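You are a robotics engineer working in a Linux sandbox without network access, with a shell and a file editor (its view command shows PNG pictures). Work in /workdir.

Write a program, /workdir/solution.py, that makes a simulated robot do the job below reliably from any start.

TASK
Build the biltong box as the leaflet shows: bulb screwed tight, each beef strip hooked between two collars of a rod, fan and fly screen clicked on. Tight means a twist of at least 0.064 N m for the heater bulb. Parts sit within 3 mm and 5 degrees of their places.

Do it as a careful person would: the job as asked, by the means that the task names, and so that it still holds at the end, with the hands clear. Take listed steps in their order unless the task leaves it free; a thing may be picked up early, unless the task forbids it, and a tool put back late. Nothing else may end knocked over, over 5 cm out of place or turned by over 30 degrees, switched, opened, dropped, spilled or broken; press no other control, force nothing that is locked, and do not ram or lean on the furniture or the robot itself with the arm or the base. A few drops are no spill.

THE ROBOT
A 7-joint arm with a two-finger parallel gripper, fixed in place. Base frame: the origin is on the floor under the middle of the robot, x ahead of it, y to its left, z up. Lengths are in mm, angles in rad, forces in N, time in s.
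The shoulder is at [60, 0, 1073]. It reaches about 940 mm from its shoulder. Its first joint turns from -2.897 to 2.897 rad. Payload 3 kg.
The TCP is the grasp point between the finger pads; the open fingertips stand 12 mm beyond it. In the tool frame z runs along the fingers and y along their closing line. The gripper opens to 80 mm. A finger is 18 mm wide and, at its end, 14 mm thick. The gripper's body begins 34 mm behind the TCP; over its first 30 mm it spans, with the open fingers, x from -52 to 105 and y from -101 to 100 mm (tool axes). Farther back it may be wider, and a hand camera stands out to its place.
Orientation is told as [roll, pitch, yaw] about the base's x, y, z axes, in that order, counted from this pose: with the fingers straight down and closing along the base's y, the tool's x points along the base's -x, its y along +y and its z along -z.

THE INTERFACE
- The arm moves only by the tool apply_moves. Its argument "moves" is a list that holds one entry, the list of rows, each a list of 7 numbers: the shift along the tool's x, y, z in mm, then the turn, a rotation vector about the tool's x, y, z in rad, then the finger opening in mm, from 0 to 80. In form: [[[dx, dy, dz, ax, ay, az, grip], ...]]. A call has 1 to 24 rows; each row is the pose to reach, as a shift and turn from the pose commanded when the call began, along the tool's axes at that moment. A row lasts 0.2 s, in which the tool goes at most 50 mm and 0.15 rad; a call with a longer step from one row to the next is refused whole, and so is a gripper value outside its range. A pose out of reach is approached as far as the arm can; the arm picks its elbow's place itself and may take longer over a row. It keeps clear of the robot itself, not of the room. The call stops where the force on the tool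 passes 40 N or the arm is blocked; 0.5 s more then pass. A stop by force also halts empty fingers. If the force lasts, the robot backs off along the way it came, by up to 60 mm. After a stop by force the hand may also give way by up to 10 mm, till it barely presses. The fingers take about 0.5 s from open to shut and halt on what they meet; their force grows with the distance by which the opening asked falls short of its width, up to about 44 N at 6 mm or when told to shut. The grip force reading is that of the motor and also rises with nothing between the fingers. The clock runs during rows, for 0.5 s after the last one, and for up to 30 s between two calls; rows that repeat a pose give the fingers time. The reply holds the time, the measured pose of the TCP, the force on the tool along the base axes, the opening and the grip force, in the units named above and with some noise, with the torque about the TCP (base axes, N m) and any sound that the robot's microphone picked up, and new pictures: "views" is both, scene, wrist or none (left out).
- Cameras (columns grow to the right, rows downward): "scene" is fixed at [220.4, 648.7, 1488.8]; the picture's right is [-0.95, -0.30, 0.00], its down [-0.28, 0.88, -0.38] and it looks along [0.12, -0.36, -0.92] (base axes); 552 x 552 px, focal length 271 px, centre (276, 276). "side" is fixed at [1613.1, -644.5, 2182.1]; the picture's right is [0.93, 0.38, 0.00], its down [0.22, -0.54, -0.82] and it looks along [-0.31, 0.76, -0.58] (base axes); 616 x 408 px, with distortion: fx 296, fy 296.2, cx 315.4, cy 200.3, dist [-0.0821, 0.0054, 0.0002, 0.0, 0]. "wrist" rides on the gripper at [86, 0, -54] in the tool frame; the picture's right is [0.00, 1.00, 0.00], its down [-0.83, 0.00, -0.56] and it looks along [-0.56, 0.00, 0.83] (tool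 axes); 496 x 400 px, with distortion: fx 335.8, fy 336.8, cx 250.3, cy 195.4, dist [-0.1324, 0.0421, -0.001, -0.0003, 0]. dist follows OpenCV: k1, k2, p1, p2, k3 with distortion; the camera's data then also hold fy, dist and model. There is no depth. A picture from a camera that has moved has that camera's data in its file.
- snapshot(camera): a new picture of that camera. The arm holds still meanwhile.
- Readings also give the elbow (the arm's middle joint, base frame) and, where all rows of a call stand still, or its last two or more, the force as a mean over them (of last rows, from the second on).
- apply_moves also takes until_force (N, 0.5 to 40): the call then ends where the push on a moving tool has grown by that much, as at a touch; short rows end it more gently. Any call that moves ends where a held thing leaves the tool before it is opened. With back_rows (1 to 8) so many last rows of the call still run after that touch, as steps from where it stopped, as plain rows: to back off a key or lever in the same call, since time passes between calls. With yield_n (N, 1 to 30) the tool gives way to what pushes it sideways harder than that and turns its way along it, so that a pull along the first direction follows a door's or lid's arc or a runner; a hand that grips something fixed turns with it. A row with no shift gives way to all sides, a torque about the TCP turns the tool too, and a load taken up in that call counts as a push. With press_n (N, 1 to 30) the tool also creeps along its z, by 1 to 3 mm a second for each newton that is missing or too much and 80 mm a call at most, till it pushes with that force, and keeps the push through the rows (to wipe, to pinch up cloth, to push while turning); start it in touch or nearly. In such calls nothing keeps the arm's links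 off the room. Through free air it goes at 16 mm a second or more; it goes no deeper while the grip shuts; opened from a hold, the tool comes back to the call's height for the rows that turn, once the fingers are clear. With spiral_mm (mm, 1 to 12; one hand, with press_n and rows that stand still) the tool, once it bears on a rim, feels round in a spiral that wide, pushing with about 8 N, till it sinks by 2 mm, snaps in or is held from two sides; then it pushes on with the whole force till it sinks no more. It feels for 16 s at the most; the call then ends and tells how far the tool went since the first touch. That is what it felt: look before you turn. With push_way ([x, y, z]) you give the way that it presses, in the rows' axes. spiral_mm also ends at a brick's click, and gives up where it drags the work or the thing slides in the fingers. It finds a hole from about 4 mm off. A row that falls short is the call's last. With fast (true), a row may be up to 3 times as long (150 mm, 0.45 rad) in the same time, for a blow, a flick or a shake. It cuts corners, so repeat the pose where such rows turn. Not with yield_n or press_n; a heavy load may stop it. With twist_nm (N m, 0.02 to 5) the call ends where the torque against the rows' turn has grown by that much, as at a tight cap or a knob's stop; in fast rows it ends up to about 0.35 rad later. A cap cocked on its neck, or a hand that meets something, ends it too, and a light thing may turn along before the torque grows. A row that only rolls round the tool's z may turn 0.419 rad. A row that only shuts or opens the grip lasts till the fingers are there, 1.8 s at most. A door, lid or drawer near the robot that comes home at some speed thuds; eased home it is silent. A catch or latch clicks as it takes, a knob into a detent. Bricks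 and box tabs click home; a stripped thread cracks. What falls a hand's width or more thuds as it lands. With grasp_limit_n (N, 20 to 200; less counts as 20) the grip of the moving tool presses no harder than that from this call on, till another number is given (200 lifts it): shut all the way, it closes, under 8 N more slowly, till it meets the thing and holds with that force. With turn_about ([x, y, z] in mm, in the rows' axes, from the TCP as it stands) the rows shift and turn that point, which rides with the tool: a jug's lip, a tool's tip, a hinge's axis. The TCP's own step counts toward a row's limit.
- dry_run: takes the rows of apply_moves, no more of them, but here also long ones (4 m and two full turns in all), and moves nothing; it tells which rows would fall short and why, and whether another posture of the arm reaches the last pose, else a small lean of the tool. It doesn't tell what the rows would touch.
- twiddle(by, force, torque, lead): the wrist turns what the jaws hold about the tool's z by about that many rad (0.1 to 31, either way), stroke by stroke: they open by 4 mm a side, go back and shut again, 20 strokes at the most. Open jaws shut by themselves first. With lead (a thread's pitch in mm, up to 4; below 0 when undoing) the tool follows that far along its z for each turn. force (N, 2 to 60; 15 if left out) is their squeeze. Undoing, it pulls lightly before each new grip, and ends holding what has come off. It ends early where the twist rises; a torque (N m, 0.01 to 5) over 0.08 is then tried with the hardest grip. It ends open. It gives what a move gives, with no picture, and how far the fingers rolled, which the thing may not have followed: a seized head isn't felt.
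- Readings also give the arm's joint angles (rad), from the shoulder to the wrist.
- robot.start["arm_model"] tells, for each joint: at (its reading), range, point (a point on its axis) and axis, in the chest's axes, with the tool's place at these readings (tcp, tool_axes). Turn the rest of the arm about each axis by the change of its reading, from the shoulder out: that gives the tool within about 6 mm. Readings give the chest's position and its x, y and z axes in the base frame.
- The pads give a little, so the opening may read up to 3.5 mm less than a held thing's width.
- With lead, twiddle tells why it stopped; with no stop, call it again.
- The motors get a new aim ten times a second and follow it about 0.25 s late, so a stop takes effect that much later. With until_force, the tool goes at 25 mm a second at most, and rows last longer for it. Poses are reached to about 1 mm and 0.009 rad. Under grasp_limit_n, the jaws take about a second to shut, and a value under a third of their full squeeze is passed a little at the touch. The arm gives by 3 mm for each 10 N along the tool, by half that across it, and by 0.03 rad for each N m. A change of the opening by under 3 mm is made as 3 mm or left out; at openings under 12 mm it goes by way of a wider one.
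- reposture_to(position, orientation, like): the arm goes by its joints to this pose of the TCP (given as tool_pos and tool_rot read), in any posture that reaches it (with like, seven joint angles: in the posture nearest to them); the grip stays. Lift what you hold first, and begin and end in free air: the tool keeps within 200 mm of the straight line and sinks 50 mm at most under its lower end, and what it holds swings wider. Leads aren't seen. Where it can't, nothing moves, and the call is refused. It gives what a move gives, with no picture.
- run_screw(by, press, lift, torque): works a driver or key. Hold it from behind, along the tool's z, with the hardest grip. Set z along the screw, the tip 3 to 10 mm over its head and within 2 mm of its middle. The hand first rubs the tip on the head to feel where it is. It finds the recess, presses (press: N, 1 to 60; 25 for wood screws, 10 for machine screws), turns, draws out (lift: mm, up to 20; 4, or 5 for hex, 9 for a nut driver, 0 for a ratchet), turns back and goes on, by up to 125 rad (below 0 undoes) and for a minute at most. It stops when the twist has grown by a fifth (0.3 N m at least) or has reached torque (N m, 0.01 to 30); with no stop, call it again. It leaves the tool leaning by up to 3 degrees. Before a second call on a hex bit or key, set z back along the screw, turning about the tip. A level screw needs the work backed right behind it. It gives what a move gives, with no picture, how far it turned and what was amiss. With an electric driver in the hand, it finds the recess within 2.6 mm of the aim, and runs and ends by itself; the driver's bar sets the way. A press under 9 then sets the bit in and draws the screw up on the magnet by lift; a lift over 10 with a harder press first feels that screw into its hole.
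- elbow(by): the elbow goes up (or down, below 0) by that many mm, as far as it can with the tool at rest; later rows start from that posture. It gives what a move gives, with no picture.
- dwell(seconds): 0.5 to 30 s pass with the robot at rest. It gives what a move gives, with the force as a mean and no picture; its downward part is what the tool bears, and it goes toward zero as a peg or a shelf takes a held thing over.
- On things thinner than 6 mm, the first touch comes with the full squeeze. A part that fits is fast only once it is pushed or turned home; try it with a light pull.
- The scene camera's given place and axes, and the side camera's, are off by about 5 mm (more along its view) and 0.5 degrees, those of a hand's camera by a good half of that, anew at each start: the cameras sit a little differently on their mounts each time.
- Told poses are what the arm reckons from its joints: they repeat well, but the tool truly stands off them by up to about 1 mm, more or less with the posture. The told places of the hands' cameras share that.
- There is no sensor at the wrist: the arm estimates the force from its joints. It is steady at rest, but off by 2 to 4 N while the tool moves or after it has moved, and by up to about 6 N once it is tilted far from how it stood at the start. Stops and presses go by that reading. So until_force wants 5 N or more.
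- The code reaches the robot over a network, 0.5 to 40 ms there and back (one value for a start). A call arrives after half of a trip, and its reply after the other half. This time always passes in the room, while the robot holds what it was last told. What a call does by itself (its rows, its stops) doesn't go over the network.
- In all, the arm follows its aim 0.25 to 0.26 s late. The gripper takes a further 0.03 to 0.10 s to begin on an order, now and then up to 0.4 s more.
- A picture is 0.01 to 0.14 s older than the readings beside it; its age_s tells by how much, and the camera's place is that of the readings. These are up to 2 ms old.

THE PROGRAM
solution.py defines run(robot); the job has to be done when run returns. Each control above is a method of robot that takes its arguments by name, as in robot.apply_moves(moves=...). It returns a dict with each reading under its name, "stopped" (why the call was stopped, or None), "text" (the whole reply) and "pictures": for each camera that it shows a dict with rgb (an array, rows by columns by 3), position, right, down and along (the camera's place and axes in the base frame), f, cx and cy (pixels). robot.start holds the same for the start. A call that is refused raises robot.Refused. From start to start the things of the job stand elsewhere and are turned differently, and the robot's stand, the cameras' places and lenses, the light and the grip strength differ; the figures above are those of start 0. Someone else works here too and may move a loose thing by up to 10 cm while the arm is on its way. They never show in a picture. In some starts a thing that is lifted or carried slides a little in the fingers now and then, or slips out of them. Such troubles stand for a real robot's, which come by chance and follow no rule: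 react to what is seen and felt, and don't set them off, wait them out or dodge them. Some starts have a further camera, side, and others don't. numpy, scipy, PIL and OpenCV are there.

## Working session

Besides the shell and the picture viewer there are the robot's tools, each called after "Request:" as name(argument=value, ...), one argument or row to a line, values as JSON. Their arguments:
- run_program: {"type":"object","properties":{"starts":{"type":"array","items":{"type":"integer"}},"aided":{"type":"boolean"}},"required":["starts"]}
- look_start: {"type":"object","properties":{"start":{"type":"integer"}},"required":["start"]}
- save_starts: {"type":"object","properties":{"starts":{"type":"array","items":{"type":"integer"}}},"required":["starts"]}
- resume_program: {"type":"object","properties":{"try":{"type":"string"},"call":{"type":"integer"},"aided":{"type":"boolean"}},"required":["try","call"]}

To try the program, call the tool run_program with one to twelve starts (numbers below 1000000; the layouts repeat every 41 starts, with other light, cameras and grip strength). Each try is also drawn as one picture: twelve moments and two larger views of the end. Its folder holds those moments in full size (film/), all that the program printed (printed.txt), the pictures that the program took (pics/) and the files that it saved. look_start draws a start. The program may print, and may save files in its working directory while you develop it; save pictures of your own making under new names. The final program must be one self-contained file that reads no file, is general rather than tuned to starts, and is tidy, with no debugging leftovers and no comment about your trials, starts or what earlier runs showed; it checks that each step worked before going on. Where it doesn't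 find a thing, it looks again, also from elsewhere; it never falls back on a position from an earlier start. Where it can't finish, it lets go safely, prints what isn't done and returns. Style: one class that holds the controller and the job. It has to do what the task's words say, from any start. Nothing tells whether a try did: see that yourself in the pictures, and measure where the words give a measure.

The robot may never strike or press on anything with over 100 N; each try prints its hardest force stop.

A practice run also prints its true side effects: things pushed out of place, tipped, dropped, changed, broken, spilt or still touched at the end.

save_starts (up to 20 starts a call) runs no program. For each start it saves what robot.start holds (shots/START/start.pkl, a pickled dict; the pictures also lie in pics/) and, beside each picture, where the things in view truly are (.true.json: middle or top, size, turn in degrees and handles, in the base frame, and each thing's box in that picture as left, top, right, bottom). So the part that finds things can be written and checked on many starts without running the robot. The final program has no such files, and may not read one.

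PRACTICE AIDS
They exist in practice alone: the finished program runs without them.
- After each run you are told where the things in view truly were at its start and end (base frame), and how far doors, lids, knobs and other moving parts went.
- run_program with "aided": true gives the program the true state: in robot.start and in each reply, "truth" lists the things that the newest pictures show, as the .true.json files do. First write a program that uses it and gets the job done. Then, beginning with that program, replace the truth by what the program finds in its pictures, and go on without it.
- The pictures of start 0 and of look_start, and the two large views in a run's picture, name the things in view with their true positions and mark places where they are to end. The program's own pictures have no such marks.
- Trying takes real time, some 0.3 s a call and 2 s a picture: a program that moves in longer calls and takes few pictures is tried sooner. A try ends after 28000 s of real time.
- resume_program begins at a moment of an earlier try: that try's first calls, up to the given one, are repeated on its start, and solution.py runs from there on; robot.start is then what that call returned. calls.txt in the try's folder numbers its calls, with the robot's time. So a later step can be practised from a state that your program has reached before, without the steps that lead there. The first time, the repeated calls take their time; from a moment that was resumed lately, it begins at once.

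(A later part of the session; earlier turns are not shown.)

```bash
cd /workdir; ls runs/057_start55 runs/058_start54; tail -32 runs/057_start55/log.txt | cut -c1-330; tail -12 runs/057_start55/calls.txt | cut -c1-250; cat runs/057_start55/printed.txt | tail
```

```text
runs/057_start55:
calls.txt
film
film.png
log.txt
pics
printed.txt
shots.pkl
solution.py
state_strip3_1009.pkl
state_strip4_1133.pkl

runs/058_start54:
calls.txt
film
film.png
log.txt
pics
printed.txt
shots.pkl
solution.py
state_strip0_528.pkl
state_strip1_643.pkl
state_strip2_759.pkl
state_strip3_873.pkl
state_strip4_1044.pkl
state_strip5_1442.pkl
[1280 p116] stand 0.3 [ 485.21 -400.76  740.  ] yaw -0.53 z [0.0, 0.0, 1.0]
[1283 p117] hook 0.21 [ 664.21 -401.74  739.97] yaw -0.45 z [0.0162, 0.0074, 0.9998]
[1283 p117] hook 0.12 [ 658.39 -401.84  740.  ] yaw 179.61 z [0.0036, 0.0109, 0.9999]
[1300 p122] ELBOW 34.33
[1314 p126] ELBOW 80.1
[1318 p127] strip 5 [0.72] [ 657.01 -338.29  753.64] [ 1.   -0.01 -0.02 -0.02 -0.11 -0.99  0.01  0.99 -0.11]
[1318 p127] by meat 160.75 0.0 [-0. -4. 88.] yaw 90.00 z [0.0, 1.0, -0.0]
[1321 p128] lid 0.9 [428.05 229.73 740.  ] yaw 61.11 z [0.0, 0.0, 1.0]
[1322 p128] ELBOW 20.4
[1328 p128] took strip z 17.8 F [-0.2 -0.4  2.6] T [-0.18  0.05 -0.1 ] op 21.2 18.3 q3 -0.05  
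[1329 p128] lay 124.96 [498.4  253.73 768.  ] [ 0.88 -0.48  0.  ]
[1330 p128] NOTE stopped in row 6: the held thing left the tool; the commanded pose is now the measured one heard: thud
[1330 p128] TROUBLE strip 6 the strip slipped out of the fingers
[1334 p129] hook 0.09 [ 657.67 -402.21  740.  ] yaw 0.02 z [0.0065, 0.007, 1.0]
[1334 p129] hook 0.12 [ 658.86 -401.97  740.  ] yaw 179.81 z [0.0052, 0.0057, 1.0]
[1340 p131] stand 0.81 [ 562.21 -401.38  740.  ] yaw -0.52 z [0.0, 0.0, 1.0]
[1340 p131] stand 0.38 [ 561.9  -410.76  740.  ] yaw 178.79 z [0.0, 0.0, 1.0]
[1340 p131] stand 0.34 [ 485.24 -400.78  740.  ] yaw -0.44 z [0.0, 0.0, 1.0]
[1343 p132] hook 0.15 [ 665.29 -402.    740.  ] yaw -0.95 z [0.0139, 0.0083, 0.9999]
[1343 p132] hook 0.1 [ 653.92 -402.07  740.  ] yaw 179.54 z [-0.0013, 0.0055, 1.0]
[1360 p137] ELBOW 43.23
[1371 p140] ELBOW 43.27
[1376 p141] ELBOW 31.51
[1380 p142] strip 5 [0.68] [ 609.18 -388.23  763.18] [ 0.    0.05  1.    0.98 -0.22  0.01  0.22  0.97 -0.05]
[1380 p142] by meat 283.99 0.0 [ 6.93  0.   38.  ] yaw -180.00 z [-0.866, 0.0, 0.5]
[1384 p143] lid 0.9 [427.99 229.89 740.  ] yaw 61.09 z [0.0, 0.0, 1.0]
[1386 p143] ELBOW 18.35
[1392 p143] took strip z 32.2 F [0.7 0.2 1.8] T [-0.17  0.22 -0.07] op 8.8 24.4 q3 0.08  
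[1393 p143] lay 217.36 [357.64 205.91 768.  ] [-0.88  0.48  0.  ]
[1395 p143] NOTE stopped in row 4: the held thing left the tool; the commanded pose is now the measured one 
[1395 p143] TROUBLE strip 6 the strip slipped out of the fingers
[1396 p143] GAVE UP
1386 2672.6 s apply_moves
1387 2673.8 s reposture_to
1388 2676.9 s apply_moves
1389 2679.1 s apply_moves
1390 2680.0 s apply_moves
1391 2681.0 s apply_moves
1392 2683.3 s apply_moves
1393 2686.0 s apply_moves
1394 2691.0 s apply_moves
1395 2692.1 s apply_moves
1396 2692.8 s apply_moves
1397 2693.6 s apply_moves
strip 4: the hook slipped out of the fingers
strip 4: the fallen strip could not be picked up
strip 5: the hook slipped out of the fingers
strip 6: the hook slipped out of the fingers
strip 6: the fallen strip could not be picked up
strip 6: the fallen strip could not be picked up
strip 6: the strip slipped out of the fingers
strip 6: the strip slipped out of the fingers
GAVE UP strip5
```

```bash
cd /workdir; W=2200 ./SS 058; grep -n -E "took strip|NOTE stopped|HIT" runs/058_start54/log.txt | cut -c1-260
```

```text
== 058_start54
  strip0@528 <357 p-1 NOTE drop [('hook', 18)]> c22 g22  <373 p1 SLIP> FOUND5v0.79[,562,-160,748.36]up0.07p15 BYmeat157.58w13.75 g20 LAY106.58 <436 p16 NOTE row 13: the force on the tool passed its limit at 40 N (the readings are from af> FOUND5v0.83[433,259,765.74]up0.07p26 BYtab76.21 g23 hung0.9 c22 g22 hung0.1 sits0.58(-1,2,0)p33
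  strip1@643  c21 g21  <544 p35 SLIP> FOUND5v0.82[,566,-197,799.88]upp49 BYtab3.08 g22 hung0.5 c21 g21 hung-0.1 sits0.76(-1,2,1)p56
  strip2@759  c3 g24  <659 p58 SLIP> FOUND5v0.84[,602,-166,799.87]upp72 BYtab6.69 g22 hung1.1 c3 g25 hung-1.6 sits0.66(-1,0,0)p79
  strip3@873  c3 g22  <774 p81 SLIP> FOUND5v0.72[,597,-269,812.24]upp95 BYtab30.25 g25 hung0.7 c3 g25 hung0.2 sits0.67(-0,2,0)p102
  strip4@1044  c3 g26  <889 p104 SLIP> FOUND5v0.81[616,-88,758.42]up0.25p118 BYmeat255.49w0.0 g20 LAY206.19 FOUND5v0.81[433,257,765.35]up0.07p129 BYtab101.63 g22 hung1.6 c3 g22 hung-0.1 sits0.64(-0,1,0)p136
  strip5@1442  c2 g23  <1060 p138 SLIP> FOUND5v0.81[,625,-154,,748.51]up0.07p152 BYmeat178.0w0.0 g20 LAY142.91 FOUND5v0.38[435,309,761.31]up-0.09p163 FOUND5v0.38[435,309,761.31]up-0.09p163 FOUND5v0.38[435,309,761.31]up-0.09p163 FOUND3v0.24[725,298,790.04]up0.96p178 FOUND3v0.00[714,277,799.23]up0.57p178 FOUND2v0.27[708,297,827.05]up0.98p178 <1238 p187 TROUBLE strip 6 the strip was not found> FOUND5v0.37[435,309,761.55]up-0.08p201 FOUND5v0.37[435,309,761.55]up-0.08p201 FOUND5v0.37[435,309,761.54]up-0.08p201 FOUND3v0.17[717,314,804.13]up0.85p221 FOUND2v0.00[578,164,838.41]upp221 FOUND5v0.82[435,258,765.38]up0.07p226 BYtab110.62 g25 hung1.4 c2 g25 hung-0.1 sits0.73(0,2,0)p233
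24:[429 p16] took strip z 14.7 F [1.4 0.9 1.3] T [-0.26  0.13  0.29] op 21.8 20.4 q3 -0.03  
27:[436 p16] NOTE stopped in row 13: the force on the tool passed its limit at 40 N (the readings are from after the stop); the commanded pose is now the measured one stops so far: 1, the hardest at 40 N
28:[436 p16] HIT [434.7 257.5 771.3] yaw 90.50 z [-0.0043, 0.26, -0.9656] [0.471, 0.41, 0.195, 2.494, 0.993, 0.159, 1.229] [231.1, 105.3, 1331.0] [-0.9  0.1 -0.3]
195:[944 p119] took strip z 17.1 F [-0.1  1.9  0.8] T [-0.23 -0.5   0.28] op 20.4 20.0 q3 0.03  stops so far: 1, the hardest at 40 N
241:[1116 p153] took strip z 16.8 F [ 1.5  1.8 -0.1] T [-0.37 -0.38  0.28] op 21.7 20.3 q3 0.08  stops so far: 1, the hardest at 40 N
```

View /workdir/runs/057_start55/film.png

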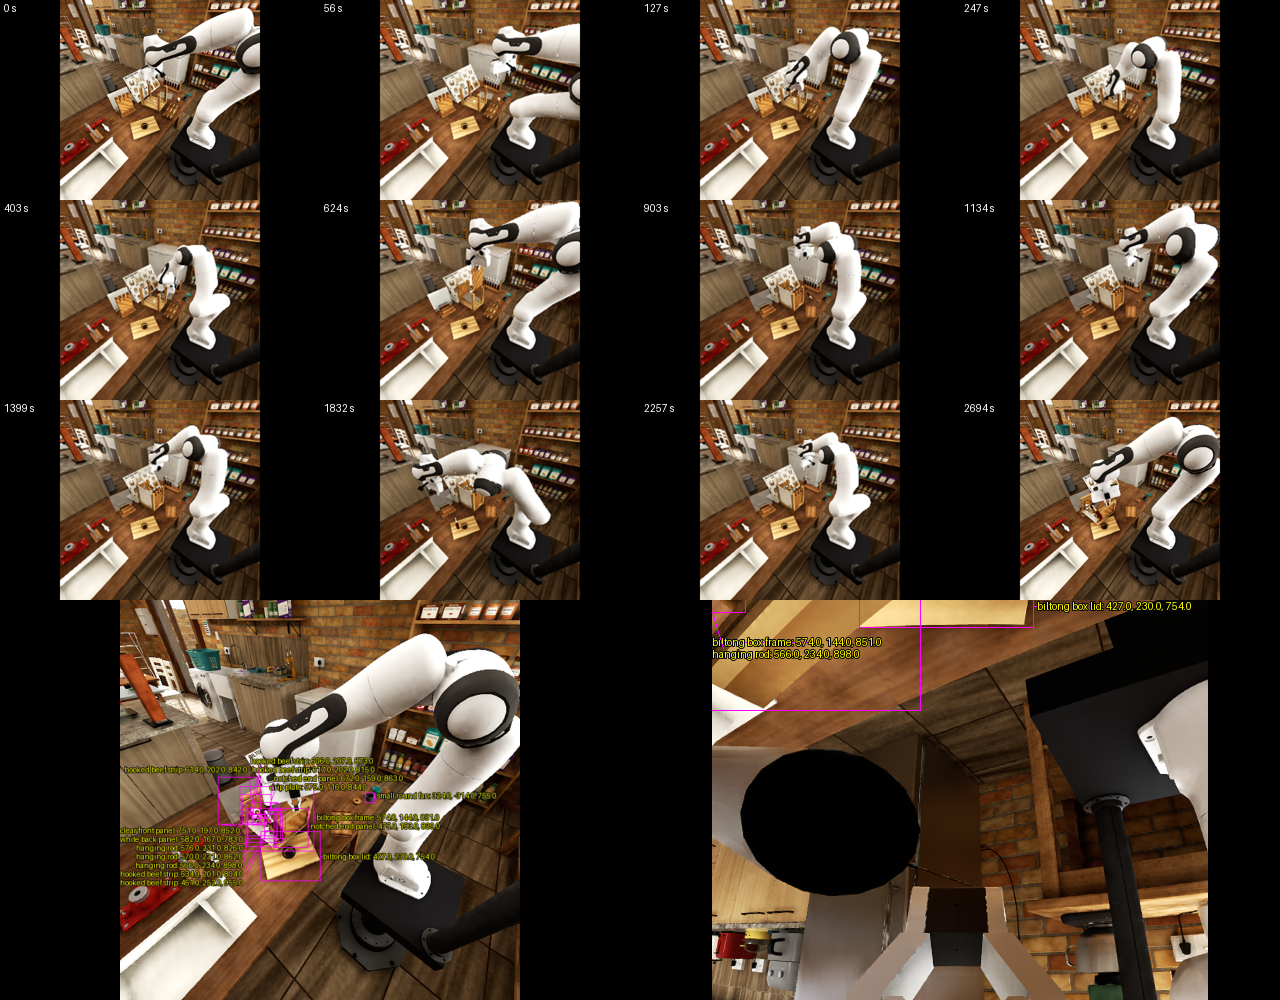

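```bash
cd /workdir; cat mont.py; python3 mont.py 057_start55 138,139,140,141,142,143 0.8 3; ls runs/057_start55/film
```

```text
import sys,pickle,numpy as np,cv2
# mont.py run idx,idx scale cols
def mont(ims,cols,out,scale=1.0):
    ims=[cv2.resize(i,None,fx=scale,fy=scale,interpolation=cv2.INTER_CUBIC if scale>1 else cv2.INTER_AREA) if scale!=1 else i for i in ims]
    h=max(i.shape[0] for i in ims); w=max(i.shape[1] for i in ims)
    rows=(len(ims)+cols-1)//cols
    W=np.zeros((h*rows,w*cols,3),np.uint8)
    for k,i in enumerate(ims): W[h*(k//cols):h*(k//cols)+i.shape[0],w*(k%cols):w*(k%cols)+i.shape[1]]=i
    cv2.imwrite(out,W[...,::-1])
if __name__=='__main__':
    import glob
    run=glob.glob(f'/workdir/runs/{sys.argv[1]}*')[0]
    S=pickle.load(open(run+'/shots.pkl','rb'))
    idx=[int(i) for i in sys.argv[2].split(',')] if sys.argv[2]!='all' else range(len(S))
    ims=[]
    for i in idx:
        im=S[i]['pic']['rgb'][::-1,::-1].copy(); cv2.putText(im,f"{i} {S[i]['tag']}",(4,12),0,0.4,(0,255,0),1); ims.append(im)
    mont(ims,int(sys.argv[4]),'/workdir/v/m.png',float(sys.argv[3]))
00_0s.png
01_56s.png
02_127s.png
03_247s.png
04_403s.png
05_624s.png
06_903s.png
07_1134s.png
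08_1399s.png
09_1832s.png
10_2257s.png
11_2694s.png
```

View /workdir/v/m.png

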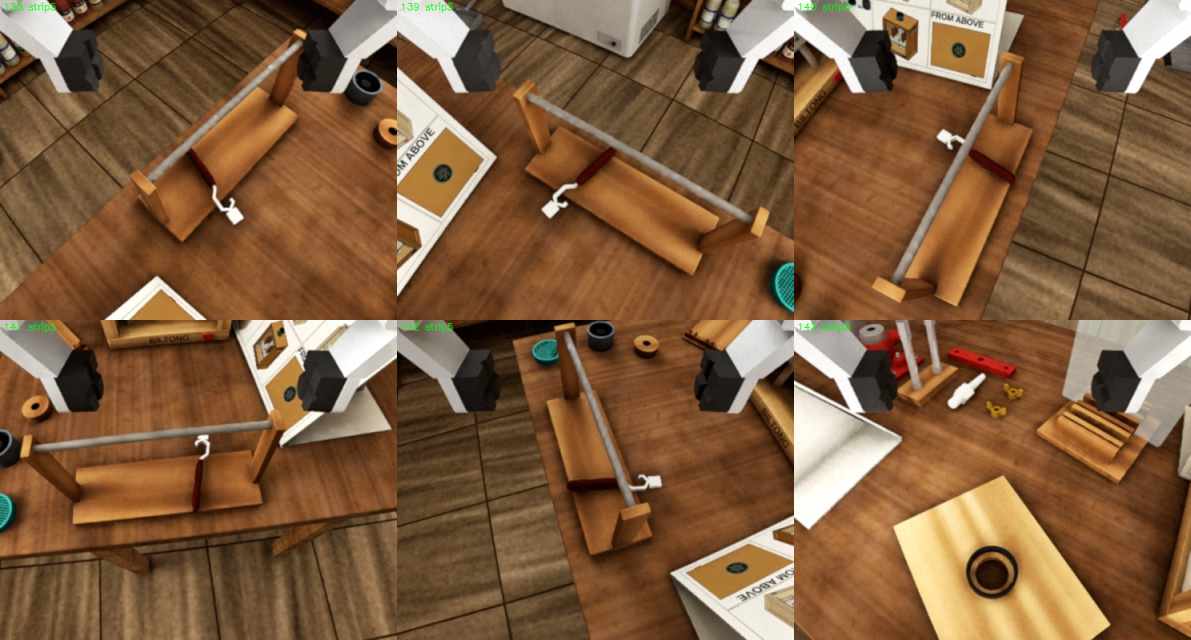

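```bash
cd /workdir; grep -rl "broken" runs/*/ --include=*.txt 2>/dev/null | head; ls runs | wc -l
```

```text
117
```

```bash
cd /workdir; for d in runs/0[45]*; do echo -n "$(basename $d): "; grep -E "took (hook|strip)" $d/log.txt 2>/dev/null | sed -E 's/.*took (h|s)[a-z]+ .* op ([0-9.]+) ([0-9.]+).*/\1\3/' | tr '\n' ' '; echo; done | grep -E " s[0-9]|h2[6-9]|h3" | cut -c1-220
```

```text
041_start18: s18.5 s18.1 s17.9 s17.6 s17.6 
042_start18: s17.7 h31.8 h31.5 h21.5 
043_start16: h23.9 h24.7 h22.7 s18.8 s17.3 
048_start15: h22.0 s18.1 
050_start18: h20.7 h21.7 h21.2 h31.5 h21.5 h21.9 h31.9 h21.6 
050_start47: h23.6 h23.5 s18.1 s19.1 s19.6 
050_start50: h22.2 h21.9 s19.1 h22.2 h21.6 h21.5 h21.9 h22.1 h22.8 
051_start47: h22.6 s17.6 s23.3 h23.0 h23.5 h22.6 
053_start18: h21.4 s17.8 h32.2 h21.4 h21.6 
055_start54: h23.3 s20.9 
055_start56: h27.1 s15.6 h26.5 h26.9 h26.7 h27.1 s15.2 h27.1 
056_start54: h23.3 s20.2 s20.5 s20.6 s20.6 
056_start56: h26.6 s17.1 h27.2 h27.0 h27.5 s15.7 h27.1 h27.1 h27.0 s17.1 h26.9 h27.2 h27.1 s17.2 h27.3 h27.2 h27.0 s16.3 h27.2 h26.9 h26.9 
056_start57: h21.5 s17.3 h30.8 h21.0 h20.6 s17.5 h30.7 h30.7 h21.0 h21.3 
057_start55: h24.4 s19.6 h24.7 h24.8 h24.7 h25.5 h24.3 h24.5 s18.3 s24.4 
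058_start54: h22.8 s20.4 h23.7 h22.7 h21.2 h22.9 h21.8 h24.9 h22.9 h25.0 h22.7 h25.0 h25.2 h26.0 s20.0 h22.3 h22.8 h23.0 s20.3 h25.2 h25.6 
```

```bash
cd /workdir; echo "def run(robot): pass" > solution.py; sed -n 420,442p runs/058_start54/calls.txt; sed -n 15,40p runs/058_start54/log.txt | cut -c1-200
```

```text
420 889.4 s apply_moves
421 890.5 s apply_moves
422 891.4 s apply_moves
423 891.5 s snapshot
424 895.8 s apply_moves
425 899.4 s apply_moves
426 901.6 s apply_moves
427 902.5 s apply_moves
428 903.4 s apply_moves
429 905.8 s apply_moves
430 908.4 s apply_moves
431 913.1 s apply_moves
432 915.5 s apply_moves
433 917.1 s reposture_to
434 920.0 s apply_moves
435 921.5 s apply_moves
436 924.7 s apply_moves
437 925.8 s apply_moves
438 927.1 s apply_moves
439 930.3 s apply_moves
440 931.2 s apply_moves
441 931.2 s snapshot
442 933.8 s apply_moves
[383 p4] stand 0.26 [ 551.68 -196.2   740.  ] yaw 78.32 z [0.0, 0.0, 1.0]
[383 p4] stand 0.26 [ 604.87 -160.88  740.  ] yaw 83.71 z [0.0, 0.0, 1.0]
[383 p4] stand 0.34 [ 638.76 -292.77  740.  ] yaw 171.34 z [0.0, 0.0, 1.0]
[386 p5] hook 0.24 [ 490.81 -266.1   739.84] yaw -9.18 z [0.0085, 0.0806, 0.9967]
[386 p5] hook 0.15 [ 486.81 -269.99  740.01] yaw 171.78 z [0.0144, 0.01, 0.9998]
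[393 p7] ELBOW 66.25
[419 p15] strip 5 [0.79] [ 562.08 -160.26  748.36] [ 0.65 -0.76  0.    0.05  0.04 -1.    0.76  0.65  0.07]
[419 p15] by meat 157.58 13.75 [-0.   -3.86 89.04] yaw -90.00 z [0.0, 0.9659, -0.2588]
[423 p16] lid 0.93 [489.06 339.42 740.  ] yaw 90.69 z [0.0, 0.0, 1.0]
[429 p16] took strip z 14.7 F [1.4 0.9 1.3] T [-0.26  0.13  0.29] op 21.8 20.4 q3 -0.03  
[430 p16] lay 106.58 [435.02 258.77 768.  ] [ 0.01 -1.    0.  ]
[432 p16] ELBOW 45.79
[436 p16] NOTE stopped in row 13: the force on the tool passed its limit at 40 N (the readings are from after the stop); the commanded pose is now the measured one stops so far: 1, the hardest at 40 N
[436 p16] HIT [434.7 257.5 771.3] yaw 90.50 z [-0.0043, 0.26, -0.9656] [0.471, 0.41, 0.195, 2.494, 0.993, 0.159, 1.229] [231.1, 105.3, 1331.0] [-0.9  0.1 -0.3]
[445 p18] ELBOW 75.32
[471 p26] strip 5 [0.83] [433.41 259.39 765.74] [-0.99  0.12  0.01 -0.02 -0.07 -1.   -0.12 -0.99  0.07]
[471 p26] by tab 76.21 [ -0.    -5.64 141.49] yaw -90.00 z [0.0, 0.6428, -0.766]
[479 p26] took hook z 35.0 F [-1.1  1.1  2.4] T [-0.34 -0.65  0.15] op 5.3 23.7 q3 -0.15  stops so far: 1, the hardest at 40 N
[483 p26] ELBOW 27.12
[487 p27] held hook 0.45 0.54 6.21 4.83
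[487 p27] TRUE hook [ 0.24 -0.09  1.54]
[492 p27] hung 0.87 z 142.6 F [-0.1  1.4  2.5] T [-0.19 -0.47  0.31] op 5.3 23.6 q3 -0.01 stopped in row 8: the force on the stops so far: 1, the hardest at 40 N
[497 p28] frame 0.82 [630.01  56.61 740.27] yaw -91.50 z [0.0, 0.0, 1.0]
[497 p28] shove frame 63.41 [-0.  0.  0.] yaw 0.00 z [0.0, 0.0, 1.0]
[500 p29] hook 0.83 [ 494.82 -268.38  740.  ] yaw -8.51 z [-0.0063, -0.0124, 0.9999]
[500 p29] hook 0.67 [ 494.57 -268.83  740.  ] yaw 171.85 z [-0.0047, -0.0104, 0.9999]
```

Request:
resume_program(
  try="058_start54",
  call=433,
  aided=true,
)

```text
start 54: the program ran to its end; ended at 917 s after 0 calls; force stops 0; side effects: wj strip0 is still touched; picture: runs/059_start54/film.png
truly, at the start (base frame, mm): biltong box frame middle [629.0, 59.0, 852.0], turned -91.0 degrees; drip plate middle [589.0, -137.0, 749.0], turned 174.0 degrees; notched end panel middle [664.0, 303.0, 852.0], turned -73.0 degrees; notched end panel middle [702.0, 315.0, 852.0], turned -73.0 degrees; clear front panel middle [740.0, 326.0, 852.0], turned -73.0 degrees; white back panel middle [778.0, 338.0, 852.0], turned -73.0 degrees; hanging rod middle [367.0, 77.0, 758.0], turned -96.0 degrees; hanging rod middle [403.0, 73.0, 758.0], turned -96.0 degrees; hanging rod middle [439.0, 69.0, 758.0], turned -96.0 degrees; hooked beef strip middle [486.0, -267.0, 828.0], turned -9.0 degrees; hooked beef strip middle [523.0, -273.0, 828.0], turned -9.0 degrees; hooked beef strip middle [559.0, -279.0, 828.0], turned -9.0 degrees; hooked beef strip middle [596.0, -284.0, 828.0], turned -9.0 degrees; hooked beef strip middle [632.0, -290.0, 828.0], turned -9.0 degrees; hooked beef strip middle [669.0, -295.0, 828.0],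 turned -9.0 degrees; biltong box lid middle [490.0, 340.0, 754.0], turned -89.0 degrees
truly, at the end (base frame, mm): biltong box frame middle [629.0, 57.0, 852.0], turned -91.0 degrees; drip plate middle [630.0, 57.0, 823.0], turned -91.0 degrees; notched end panel middle [628.0, -42.0, 864.0], turned 179.0 degrees; notched end panel middle [632.0, 156.0, 864.0], turned 179.0 degrees; clear front panel middle [732.0, 323.0, 852.0], turned -73.0 degrees; white back panel middle [699.0, 55.0, 864.0], turned -91.0 degrees; hanging rod middle [594.0, 58.0, 932.0], turned -92.0 degrees; hooked beef strip middle [434.0, 260.0, 1000.0], turned 171.0 degrees; hooked beef strip middle [522.0, -273.0, 828.0], turned -9.0 degrees; hooked beef strip middle [559.0, -279.0, 828.0], turned -9.0 degrees; hooked beef strip middle [596.0, -284.0, 828.0], turned -9.0 degrees; biltong box lid middle [490.0, 340.0, 754.0], turned -89.0 degrees; small round fan middle [376.0, -209.0, 755.0], turned -101.0 degrees; teal fly screen middle [358.0, -287.0, 746.0], turned -92.0 degrees; rod rest middle [402.0, 73.0, 750.0], turned -96.0 degrees; panel rack middle [715.0, 318.0, 761.0], turned -73.0 degrees
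```

```bash
cd /workdir; awk -F'[][ ]' '$2>=760 && $2<=873' runs/058_start54/log.txt | grep -v -E " (stand|ELBOW|frame|shove) " | cut -c1-230;  awk -F'[][ ]' '$2>=1045 && $2<=1130' runs/058_start54/log.txt | grep -v -E " (stand|ELBOW|frame|shove) " | cut -c1-230; awk -F'[][ ]' '$2>=1400' runs/058_start54/log.txt | grep -v -E " (stand|ELBOW|frame|shove) " | cut -c1-230; cat solution.py
```

```text
[762 p80] hook 0.87 [ 595.36 -283.89  740.02] yaw -9.07 z [-0.0012, -0.0092, 1.0]
[762 p80] hook 0.69 [ 595.34 -285.44  739.94] yaw 171.93 z [-0.0012, -0.0007, 1.0]
[762 p80] chose hook 2.56 [  0.   0. 147.] yaw 180.00 z [0.0, 0.0, -1.0]
[766 p81] hook 0.81 [ 596.18 -281.89  740.27] yaw -8.17 z [-0.0075, -0.0225, 0.9997]
[770 p81] took hook z 147.3 F [-0.8 -1.1  0.4] T [-0.01 -0.44  0.41] op 12.6 22.7 q3 0.14  stops so far: 1, the hardest at 40 N
[774 p81] NOTE DROPPED: the held thing left the tool heard: thud | stops so far: 1, the hardest at 40 N
[774 p81] TROUBLE strip 4 the hook slipped out of the fingers
[778 p82] hook 0.25 [ 596.07 -285.23  739.99] yaw -8.93 z [0.0044, 0.0211, 0.9998]
[778 p82] hook 0.19 [ 601.42 -286.06  739.99] yaw 172.48 z [0.0029, 0.0016, 1.0]
[787 p85] hook 0.23 [ 597.52 -287.31  740.02] yaw -7.95 z [0.0046, 0.0131, 0.9999]
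[787 p85] hook 0.18 [ 597.61 -286.17  740.  ] yaw 171.56 z [0.0039, 0.0048, 1.0]
[818 p95] strip 5 [0.72] [ 597.67 -269.02  812.24] [ 0.98 -0.2  -0.    0.2   0.98 -0.01  0.    0.01  1.  ]
[818 p95] by tab 30.25 [  0.   4. 145.] yaw 90.00 z [0.0, 0.0, -1.0]
[826 p95] took hook z 129.1 F [ 0.3 -0.2  1.4] T [-0.02 -0.19  0.21] op 4.5 25.0 q3 -0.03  stops so far: 1, the hardest at 40 N
[832 p96] held hook 0.22 0.22 -0.0 -0.1
[832 p96] TRUE hook [0.69 0.23 0.29]
[837 p96] hung 0.69 z 145.6 F [-2.4  0.1  0.9] T [-0.15 -0.43  0.17] op 4.5 25.4 q3 -0.02 stopped in row 8: the force on the stops so far: 1, the hardest at 40 N
[845 p98] hook 0.89 [ 579.47 -281.94  739.94] yaw -9.08 z [-0.0138, -0.0063, 0.9999]
[845 p98] hook 0.68 [ 579.32 -283.88  739.93] yaw 174.27 z [-0.0117, 0.0064, 0.9999]
[845 p98] chose hook 2.57 [  0.   0. 147.] yaw 180.00 z [0.0, 0.0, -1.0]
[849 p99] hook 0.79 [ 580.63 -279.84  740.17] yaw -8.41 z [-0.0219, -0.0174, 0.9996]
[853 p99] took hook z 147.0 F [-0.1  1.2  0.3] T [-0.26 -0.27  0.16] op 12.5 25.2 q3 0.05  stops so far: 1, the hardest at 40 N
[859 p100] held hook 0.56 0.56 -0.25 0.13
[859 p100] TRUE hook [ 0.27  0.19 -0.28]
[863 p101] held hook 0.54 0.53 -1.1 0.94
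[863 p101] TRUE hook [ 0.73 -0.54  0.32]
[868 p101] hung 0.24 z 214.0 F [0.6 0.5 0. ] T [-0.27 -0.15  0.06] op 12.5 25.4 q3 0.41 stopped in row 8: the force on the stops so far: 1, the hardest at 40 N
[873 p102] sits hook 0.67 [-0.1   2.01  0.39] yaw -0.30 z [-0.0119, -0.0086, 0.9999]
[873 p102] DUMP strip3
[873 p102] NOTE drop [('hook', 24)]
[1048 p137] hook 0.91 [ 668.14 -295.27  740.02] yaw -9.24 z [0.0005, -0.0072, 1.0]
[1048 p137] hook 0.64 [ 668.13 -297.03  739.97] yaw 171.82 z [0.0005, 0.003, 1.0]
[1048 p137] chose hook 2.48 [  0.   0. 147.] yaw 180.00 z [0.0, 0.0, -1.0]
[1052 p138] hook 0.84 [ 668.76 -292.5   740.33] yaw -8.41 z [-0.0052, -0.0246, 0.9997]
[1056 p138] took hook z 147.4 F [-1.2  0.9 -0.5] T [-0.23 -0.38  0.05] op 12.6 23.0 q3 0.08  stops so far: 1, the hardest at 40 N
[1060 p138] NOTE DROPPED: the held thing left the tool heard: thud, thud | stops so far: 1, the hardest at 40 N
[1060 p138] TROUBLE strip 6 the hook slipped out of the fingers
[1064 p139] hook 0.24 [ 677.73 -298.53  740.02] yaw -8.38 z [0.0163, 0.0064, 0.9998]
[1064 p139] hook 0.23 [ 677.37 -298.65  740.  ] yaw 171.29 z [0.0186, 0.007, 0.9998]
[1073 p142] hook 0.2 [ 678.01 -298.72  740.  ] yaw -8.51 z [0.017, 0.0072, 0.9998]
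[1073 p142] hook 0.13 [ 673.24 -297.64  740.  ] yaw 170.81 z [0.0076, 0.0055, 1.0]
[1104 p152] strip 5 [0.81] [ 625.79 -154.9   748.51] [-0.98  0.22  0.02 -0.03 -0.06 -1.   -0.21 -0.97  0.07]
[1104 p152] by meat 178.0 0.0 [-0.   -3.46 68.  ] yaw -90.00 z [0.0, 0.866, -0.5]
[1108 p153] lid 0.92 [489.18 339.51 740.  ] yaw 90.66 z [0.0, 0.0, 1.0]
[1116 p153] took strip z 16.8 F [ 1.5  1.8 -0.1] T [-0.37 -0.38  0.28] op 21.7 20.3 q3 0.08  stops so far: 1, the hardest at 40 N
[1117 p153] lay 142.91 [435.11 258.88 768.  ] [ 0.01 -1.    0.  ]
[1401 p227] held hook 0.37 0.42 3.05 2.4
[1401 p227] TRUE hook [0.42 0.58 1.67]
[1406 p227] hung 1.44 z 145.3 F [-0.2  2.3  2.3] T [-0.25 -0.47  0.1 ] op 4.5 25.0 q3 0.08 stopped in row 9: the force on the stops so far: 1, the hardest at 40 N
[1414 p229] hook 0.89 [ 652.48 -293.72  739.93] yaw -9.02 z [-0.0124, -0.0007, 0.9999]
[1414 p229] hook 0.72 [ 652.16 -295.29  739.94] yaw 174.60 z [-0.0095, 0.0088, 0.9999]
[1414 p229] chose hook 2.5 [  0.   0. 147.] yaw 180.00 z [0.0, 0.0, -1.0]
[1418 p230] hook 0.8 [ 653.69 -292.03  740.17] yaw -7.80 z [-0.0215, -0.0108, 0.9997]
[1422 p230] took hook z 147.6 F [-0.3  0.6  1.1] T [-0.27 -0.2   0.27] op 12.5 25.6 q3 0.04  stops so far: 1, the hardest at 40 N
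[1428 p231] held hook 0.56 0.56 -0.04 -0.11
[1428 p231] TRUE hook [ 0.69  0.11 -0.27]
[1432 p232] held hook 0.57 0.57 0.87 -0.54
[1432 p232] TRUE hook [ 0.65  0.31 -0.37]
[1437 p232] hung -0.05 z 214.3 F [0.7 1.8 1.1] T [-0.43 -0.1   0.04] op 12.5 25.0 q3 0.46 stopped in row 9: the force on the stops so far: 1, the hardest at 40 N
[1442 p233] sits hook 0.73 [0.02 1.63 0.  ] yaw -0.11 z [-0.0077, -0.0105, 0.9999]
[1442 p233] DUMP strip5
def run(robot): pass
```

Request:
resume_program(
  try="058_start54",
  call=790,
  aided=true,
)

```text
start 54: the program ran to its end; ended at 1617 s after 0 calls; force stops 1, the hardest at 40 N; side effects: none; picture: runs/060_start54/film.png
truly, at the start (base frame, mm): biltong box frame middle [629.0, 59.0, 852.0], turned -91.0 degrees; drip plate middle [589.0, -137.0, 749.0], turned 174.0 degrees; notched end panel middle [664.0, 303.0, 852.0], turned -73.0 degrees; notched end panel middle [702.0, 315.0, 852.0], turned -73.0 degrees; clear front panel middle [740.0, 326.0, 852.0], turned -73.0 degrees; white back panel middle [778.0, 338.0, 852.0], turned -73.0 degrees; hanging rod middle [367.0, 77.0, 758.0], turned -96.0 degrees; hanging rod middle [403.0, 73.0, 758.0], turned -96.0 degrees; hanging rod middle [439.0, 69.0, 758.0], turned -96.0 degrees; hooked beef strip middle [486.0, -267.0, 828.0], turned -9.0 degrees; hooked beef strip middle [523.0, -273.0, 828.0], turned -9.0 degrees; hooked beef strip middle [559.0, -279.0, 828.0], turned -9.0 degrees; hooked beef strip middle [596.0, -284.0, 828.0], turned -9.0 degrees; hooked beef strip middle [632.0, -290.0, 828.0], turned -9.0 degrees; hooked beef strip middle [669.0, -295.0, 828.0], turned -9.0 degrees; biltong box lid middle [490.0, 340.0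, 754.0], turned -89.0 degrees
truly, at the end (base frame, mm): biltong box frame middle [629.0, 57.0, 852.0], turned -91.0 degrees; drip plate middle [630.0, 57.0, 823.0], turned -91.0 degrees; notched end panel middle [628.0, -42.0, 864.0], turned 179.0 degrees; notched end panel middle [633.0, 156.0, 864.0], turned 179.0 degrees; clear front panel middle [732.0, 323.0, 852.0], turned -73.0 degrees; white back panel middle [699.0, 55.0, 864.0], turned -91.0 degrees; hanging rod middle [666.0, 56.0, 932.0], turned -92.0 degrees; hanging rod middle [630.0, 58.0, 932.0], turned -91.0 degrees; hanging rod middle [595.0, 58.0, 932.0], turned -92.0 degrees; hooked beef strip middle [665.0, 13.0, 895.0], turned 88.0 degrees; hooked beef strip middle [668.0, 98.0, 895.0], turned 88.0 degrees; hooked beef strip middle [630.0, 14.0, 895.0], turned 89.0 degrees; hooked beef strip middle [598.0, -268.0, 812.0], turned -8.0 degrees; hooked beef strip middle [632.0, -290.0, 828.0], turned -9.0 degrees; hooked beef strip middle [669.0, -296.0, 828.0], turned -9.0 degrees; biltong box lid middle [490.0, 340.0, 754.0], turned -89.0 degrees
```

Request:
resume_program(
  try="058_start54",
  call=842,
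  aided=true,
)

```text
start 54: the program ran to its end; ended at 1714 s after 0 calls; force stops 0; side effects: wj strip3 broken; picture: runs/061_start54/film.png
truly, at the start (base frame, mm): biltong box frame middle [629.0, 59.0, 852.0], turned -91.0 degrees; drip plate middle [589.0, -137.0, 749.0], turned 174.0 degrees; notched end panel middle [664.0, 303.0, 852.0], turned -73.0 degrees; notched end panel middle [702.0, 315.0, 852.0], turned -73.0 degrees; clear front panel middle [740.0, 326.0, 852.0], turned -73.0 degrees; white back panel middle [778.0, 338.0, 852.0], turned -73.0 degrees; hanging rod middle [367.0, 77.0, 758.0], turned -96.0 degrees; hanging rod middle [403.0, 73.0, 758.0], turned -96.0 degrees; hanging rod middle [439.0, 69.0, 758.0], turned -96.0 degrees; hooked beef strip middle [486.0, -267.0, 828.0], turned -9.0 degrees; hooked beef strip middle [523.0, -273.0, 828.0], turned -9.0 degrees; hooked beef strip middle [559.0, -279.0, 828.0], turned -9.0 degrees; hooked beef strip middle [596.0, -284.0, 828.0], turned -9.0 degrees; hooked beef strip middle [632.0, -290.0, 828.0], turned -9.0 degrees; hooked beef strip middle [669.0, -295.0, 828.0], turned -9.0 degrees; biltong box lid middle [490.0, 340.0, 754.0], turned -89.0 degrees
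truly, at the end (base frame, mm): biltong box frame middle [629.0, 57.0, 852.0], turned -91.0 degrees; drip plate middle [630.0, 57.0, 823.0], turned -91.0 degrees; notched end panel middle [628.0, -42.0, 864.0], turned 179.0 degrees; notched end panel middle [633.0, 156.0, 864.0], turned 179.0 degrees; clear front panel middle [732.0, 323.0, 852.0], turned -73.0 degrees; white back panel middle [699.0, 55.0, 864.0], turned -91.0 degrees; hanging rod middle [666.0, 56.0, 932.0], turned -92.0 degrees; hanging rod middle [630.0, 58.0, 932.0], turned -91.0 degrees; hanging rod middle [595.0, 58.0, 932.0], turned -92.0 degrees; hooked beef strip middle [665.0, 13.0, 895.0], turned 88.0 degrees; hooked beef strip middle [668.0, 98.0, 895.0], turned 88.0 degrees; hooked beef strip middle [630.0, 14.0, 895.0], turned 89.0 degrees; hooked beef strip middle [578.0, -282.0, 828.0], turned -9.0 degrees; hooked beef strip middle [632.0, -290.0, 828.0], turned -9.0 degrees; hooked beef strip middle [669.0, -296.0, 828.0], turned -9.0 degrees; biltong box lid middle [490.0, 340.0, 754.0], turned -89.0 degrees
```

```bash
cd /workdir; for d in runs/0[345]*; do o=$(grep -E "took hook" $d/log.txt 2>/dev/null | sed -E 's/.* op ([0-9.]+) ([0-9.]+).*/\1 \2/' | awk '$1<8{printf "%s/%s ",$1,$2}'); [ -n "$o" ] && echo "$(basename $d): $o  | hard: $(grep -h -E "took (end|rod|lid)" $d/log.txt | sed -E 's/.* op ([0-9.]+) ([0-9.]+).*/\2/' | head -2 | tr '\n' ' ')"; done; sed -n 819,840p runs/058_start54/calls.txt | tr '\n' ';'
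```

```text
042_start18: 5.2/31.8 5.2/31.5   | hard: 
048_start42: 4.8/20.3   | hard: 35.9 35.9 
050_start18: 5.2/31.5 5.2/31.9   | hard: 31.7 32.0 
050_start46: 5.0/22.7   | hard: 38.1 37.9 
053_start18: 5.5/32.2   | hard: 
055_start55: 5.0/25.4   | hard: 42.8 42.5 
055_start56: 5.4/26.5 5.0/26.9 5.8/27.1   | hard: 27.3 27.1 
056_start55: 4.8/25.1 4.6/25.1 4.6/24.6   | hard: 43.0 43.0 
056_start56: 5.4/27.2 5.8/27.1 5.4/26.9 5.8/27.3 5.8/27.2   | hard: 26.9 27.2 
056_start57: 4.8/30.8 5.0/30.7 4.9/30.7   | hard: 30.9 31.1 
057_start55: 4.8/24.7 4.8/25.5   | hard: 
058_start54: 5.3/23.7 5.3/22.9 5.3/22.9 4.5/25.0 5.3/22.3 4.5/25.2   | hard: 
819 1670.0 s apply_moves;820 1674.3 s apply_moves;821 1675.7 s reposture_to;822 1677.5 s apply_moves;823 1679.7 s apply_moves;824 1680.6 s apply_moves;825 1681.6 s apply_moves;826 1683.9 s apply_moves;827 1686.6 s apply_moves;828 1694.4 s apply_moves;829 1695.3 s apply_moves;830 1698.3 s apply_moves;831 1699.2 s apply_moves;832 1699.2 s snapshot;833 1700.9 s apply_moves;834 1701.6 s apply_moves;835 1703.2 s apply_moves;836 1704.5 s apply_moves;837 1706.7 s apply_moves;838 1707.8 s apply_moves;839 1709.2 s apply_moves;840 1713.1 s apply_moves;
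```

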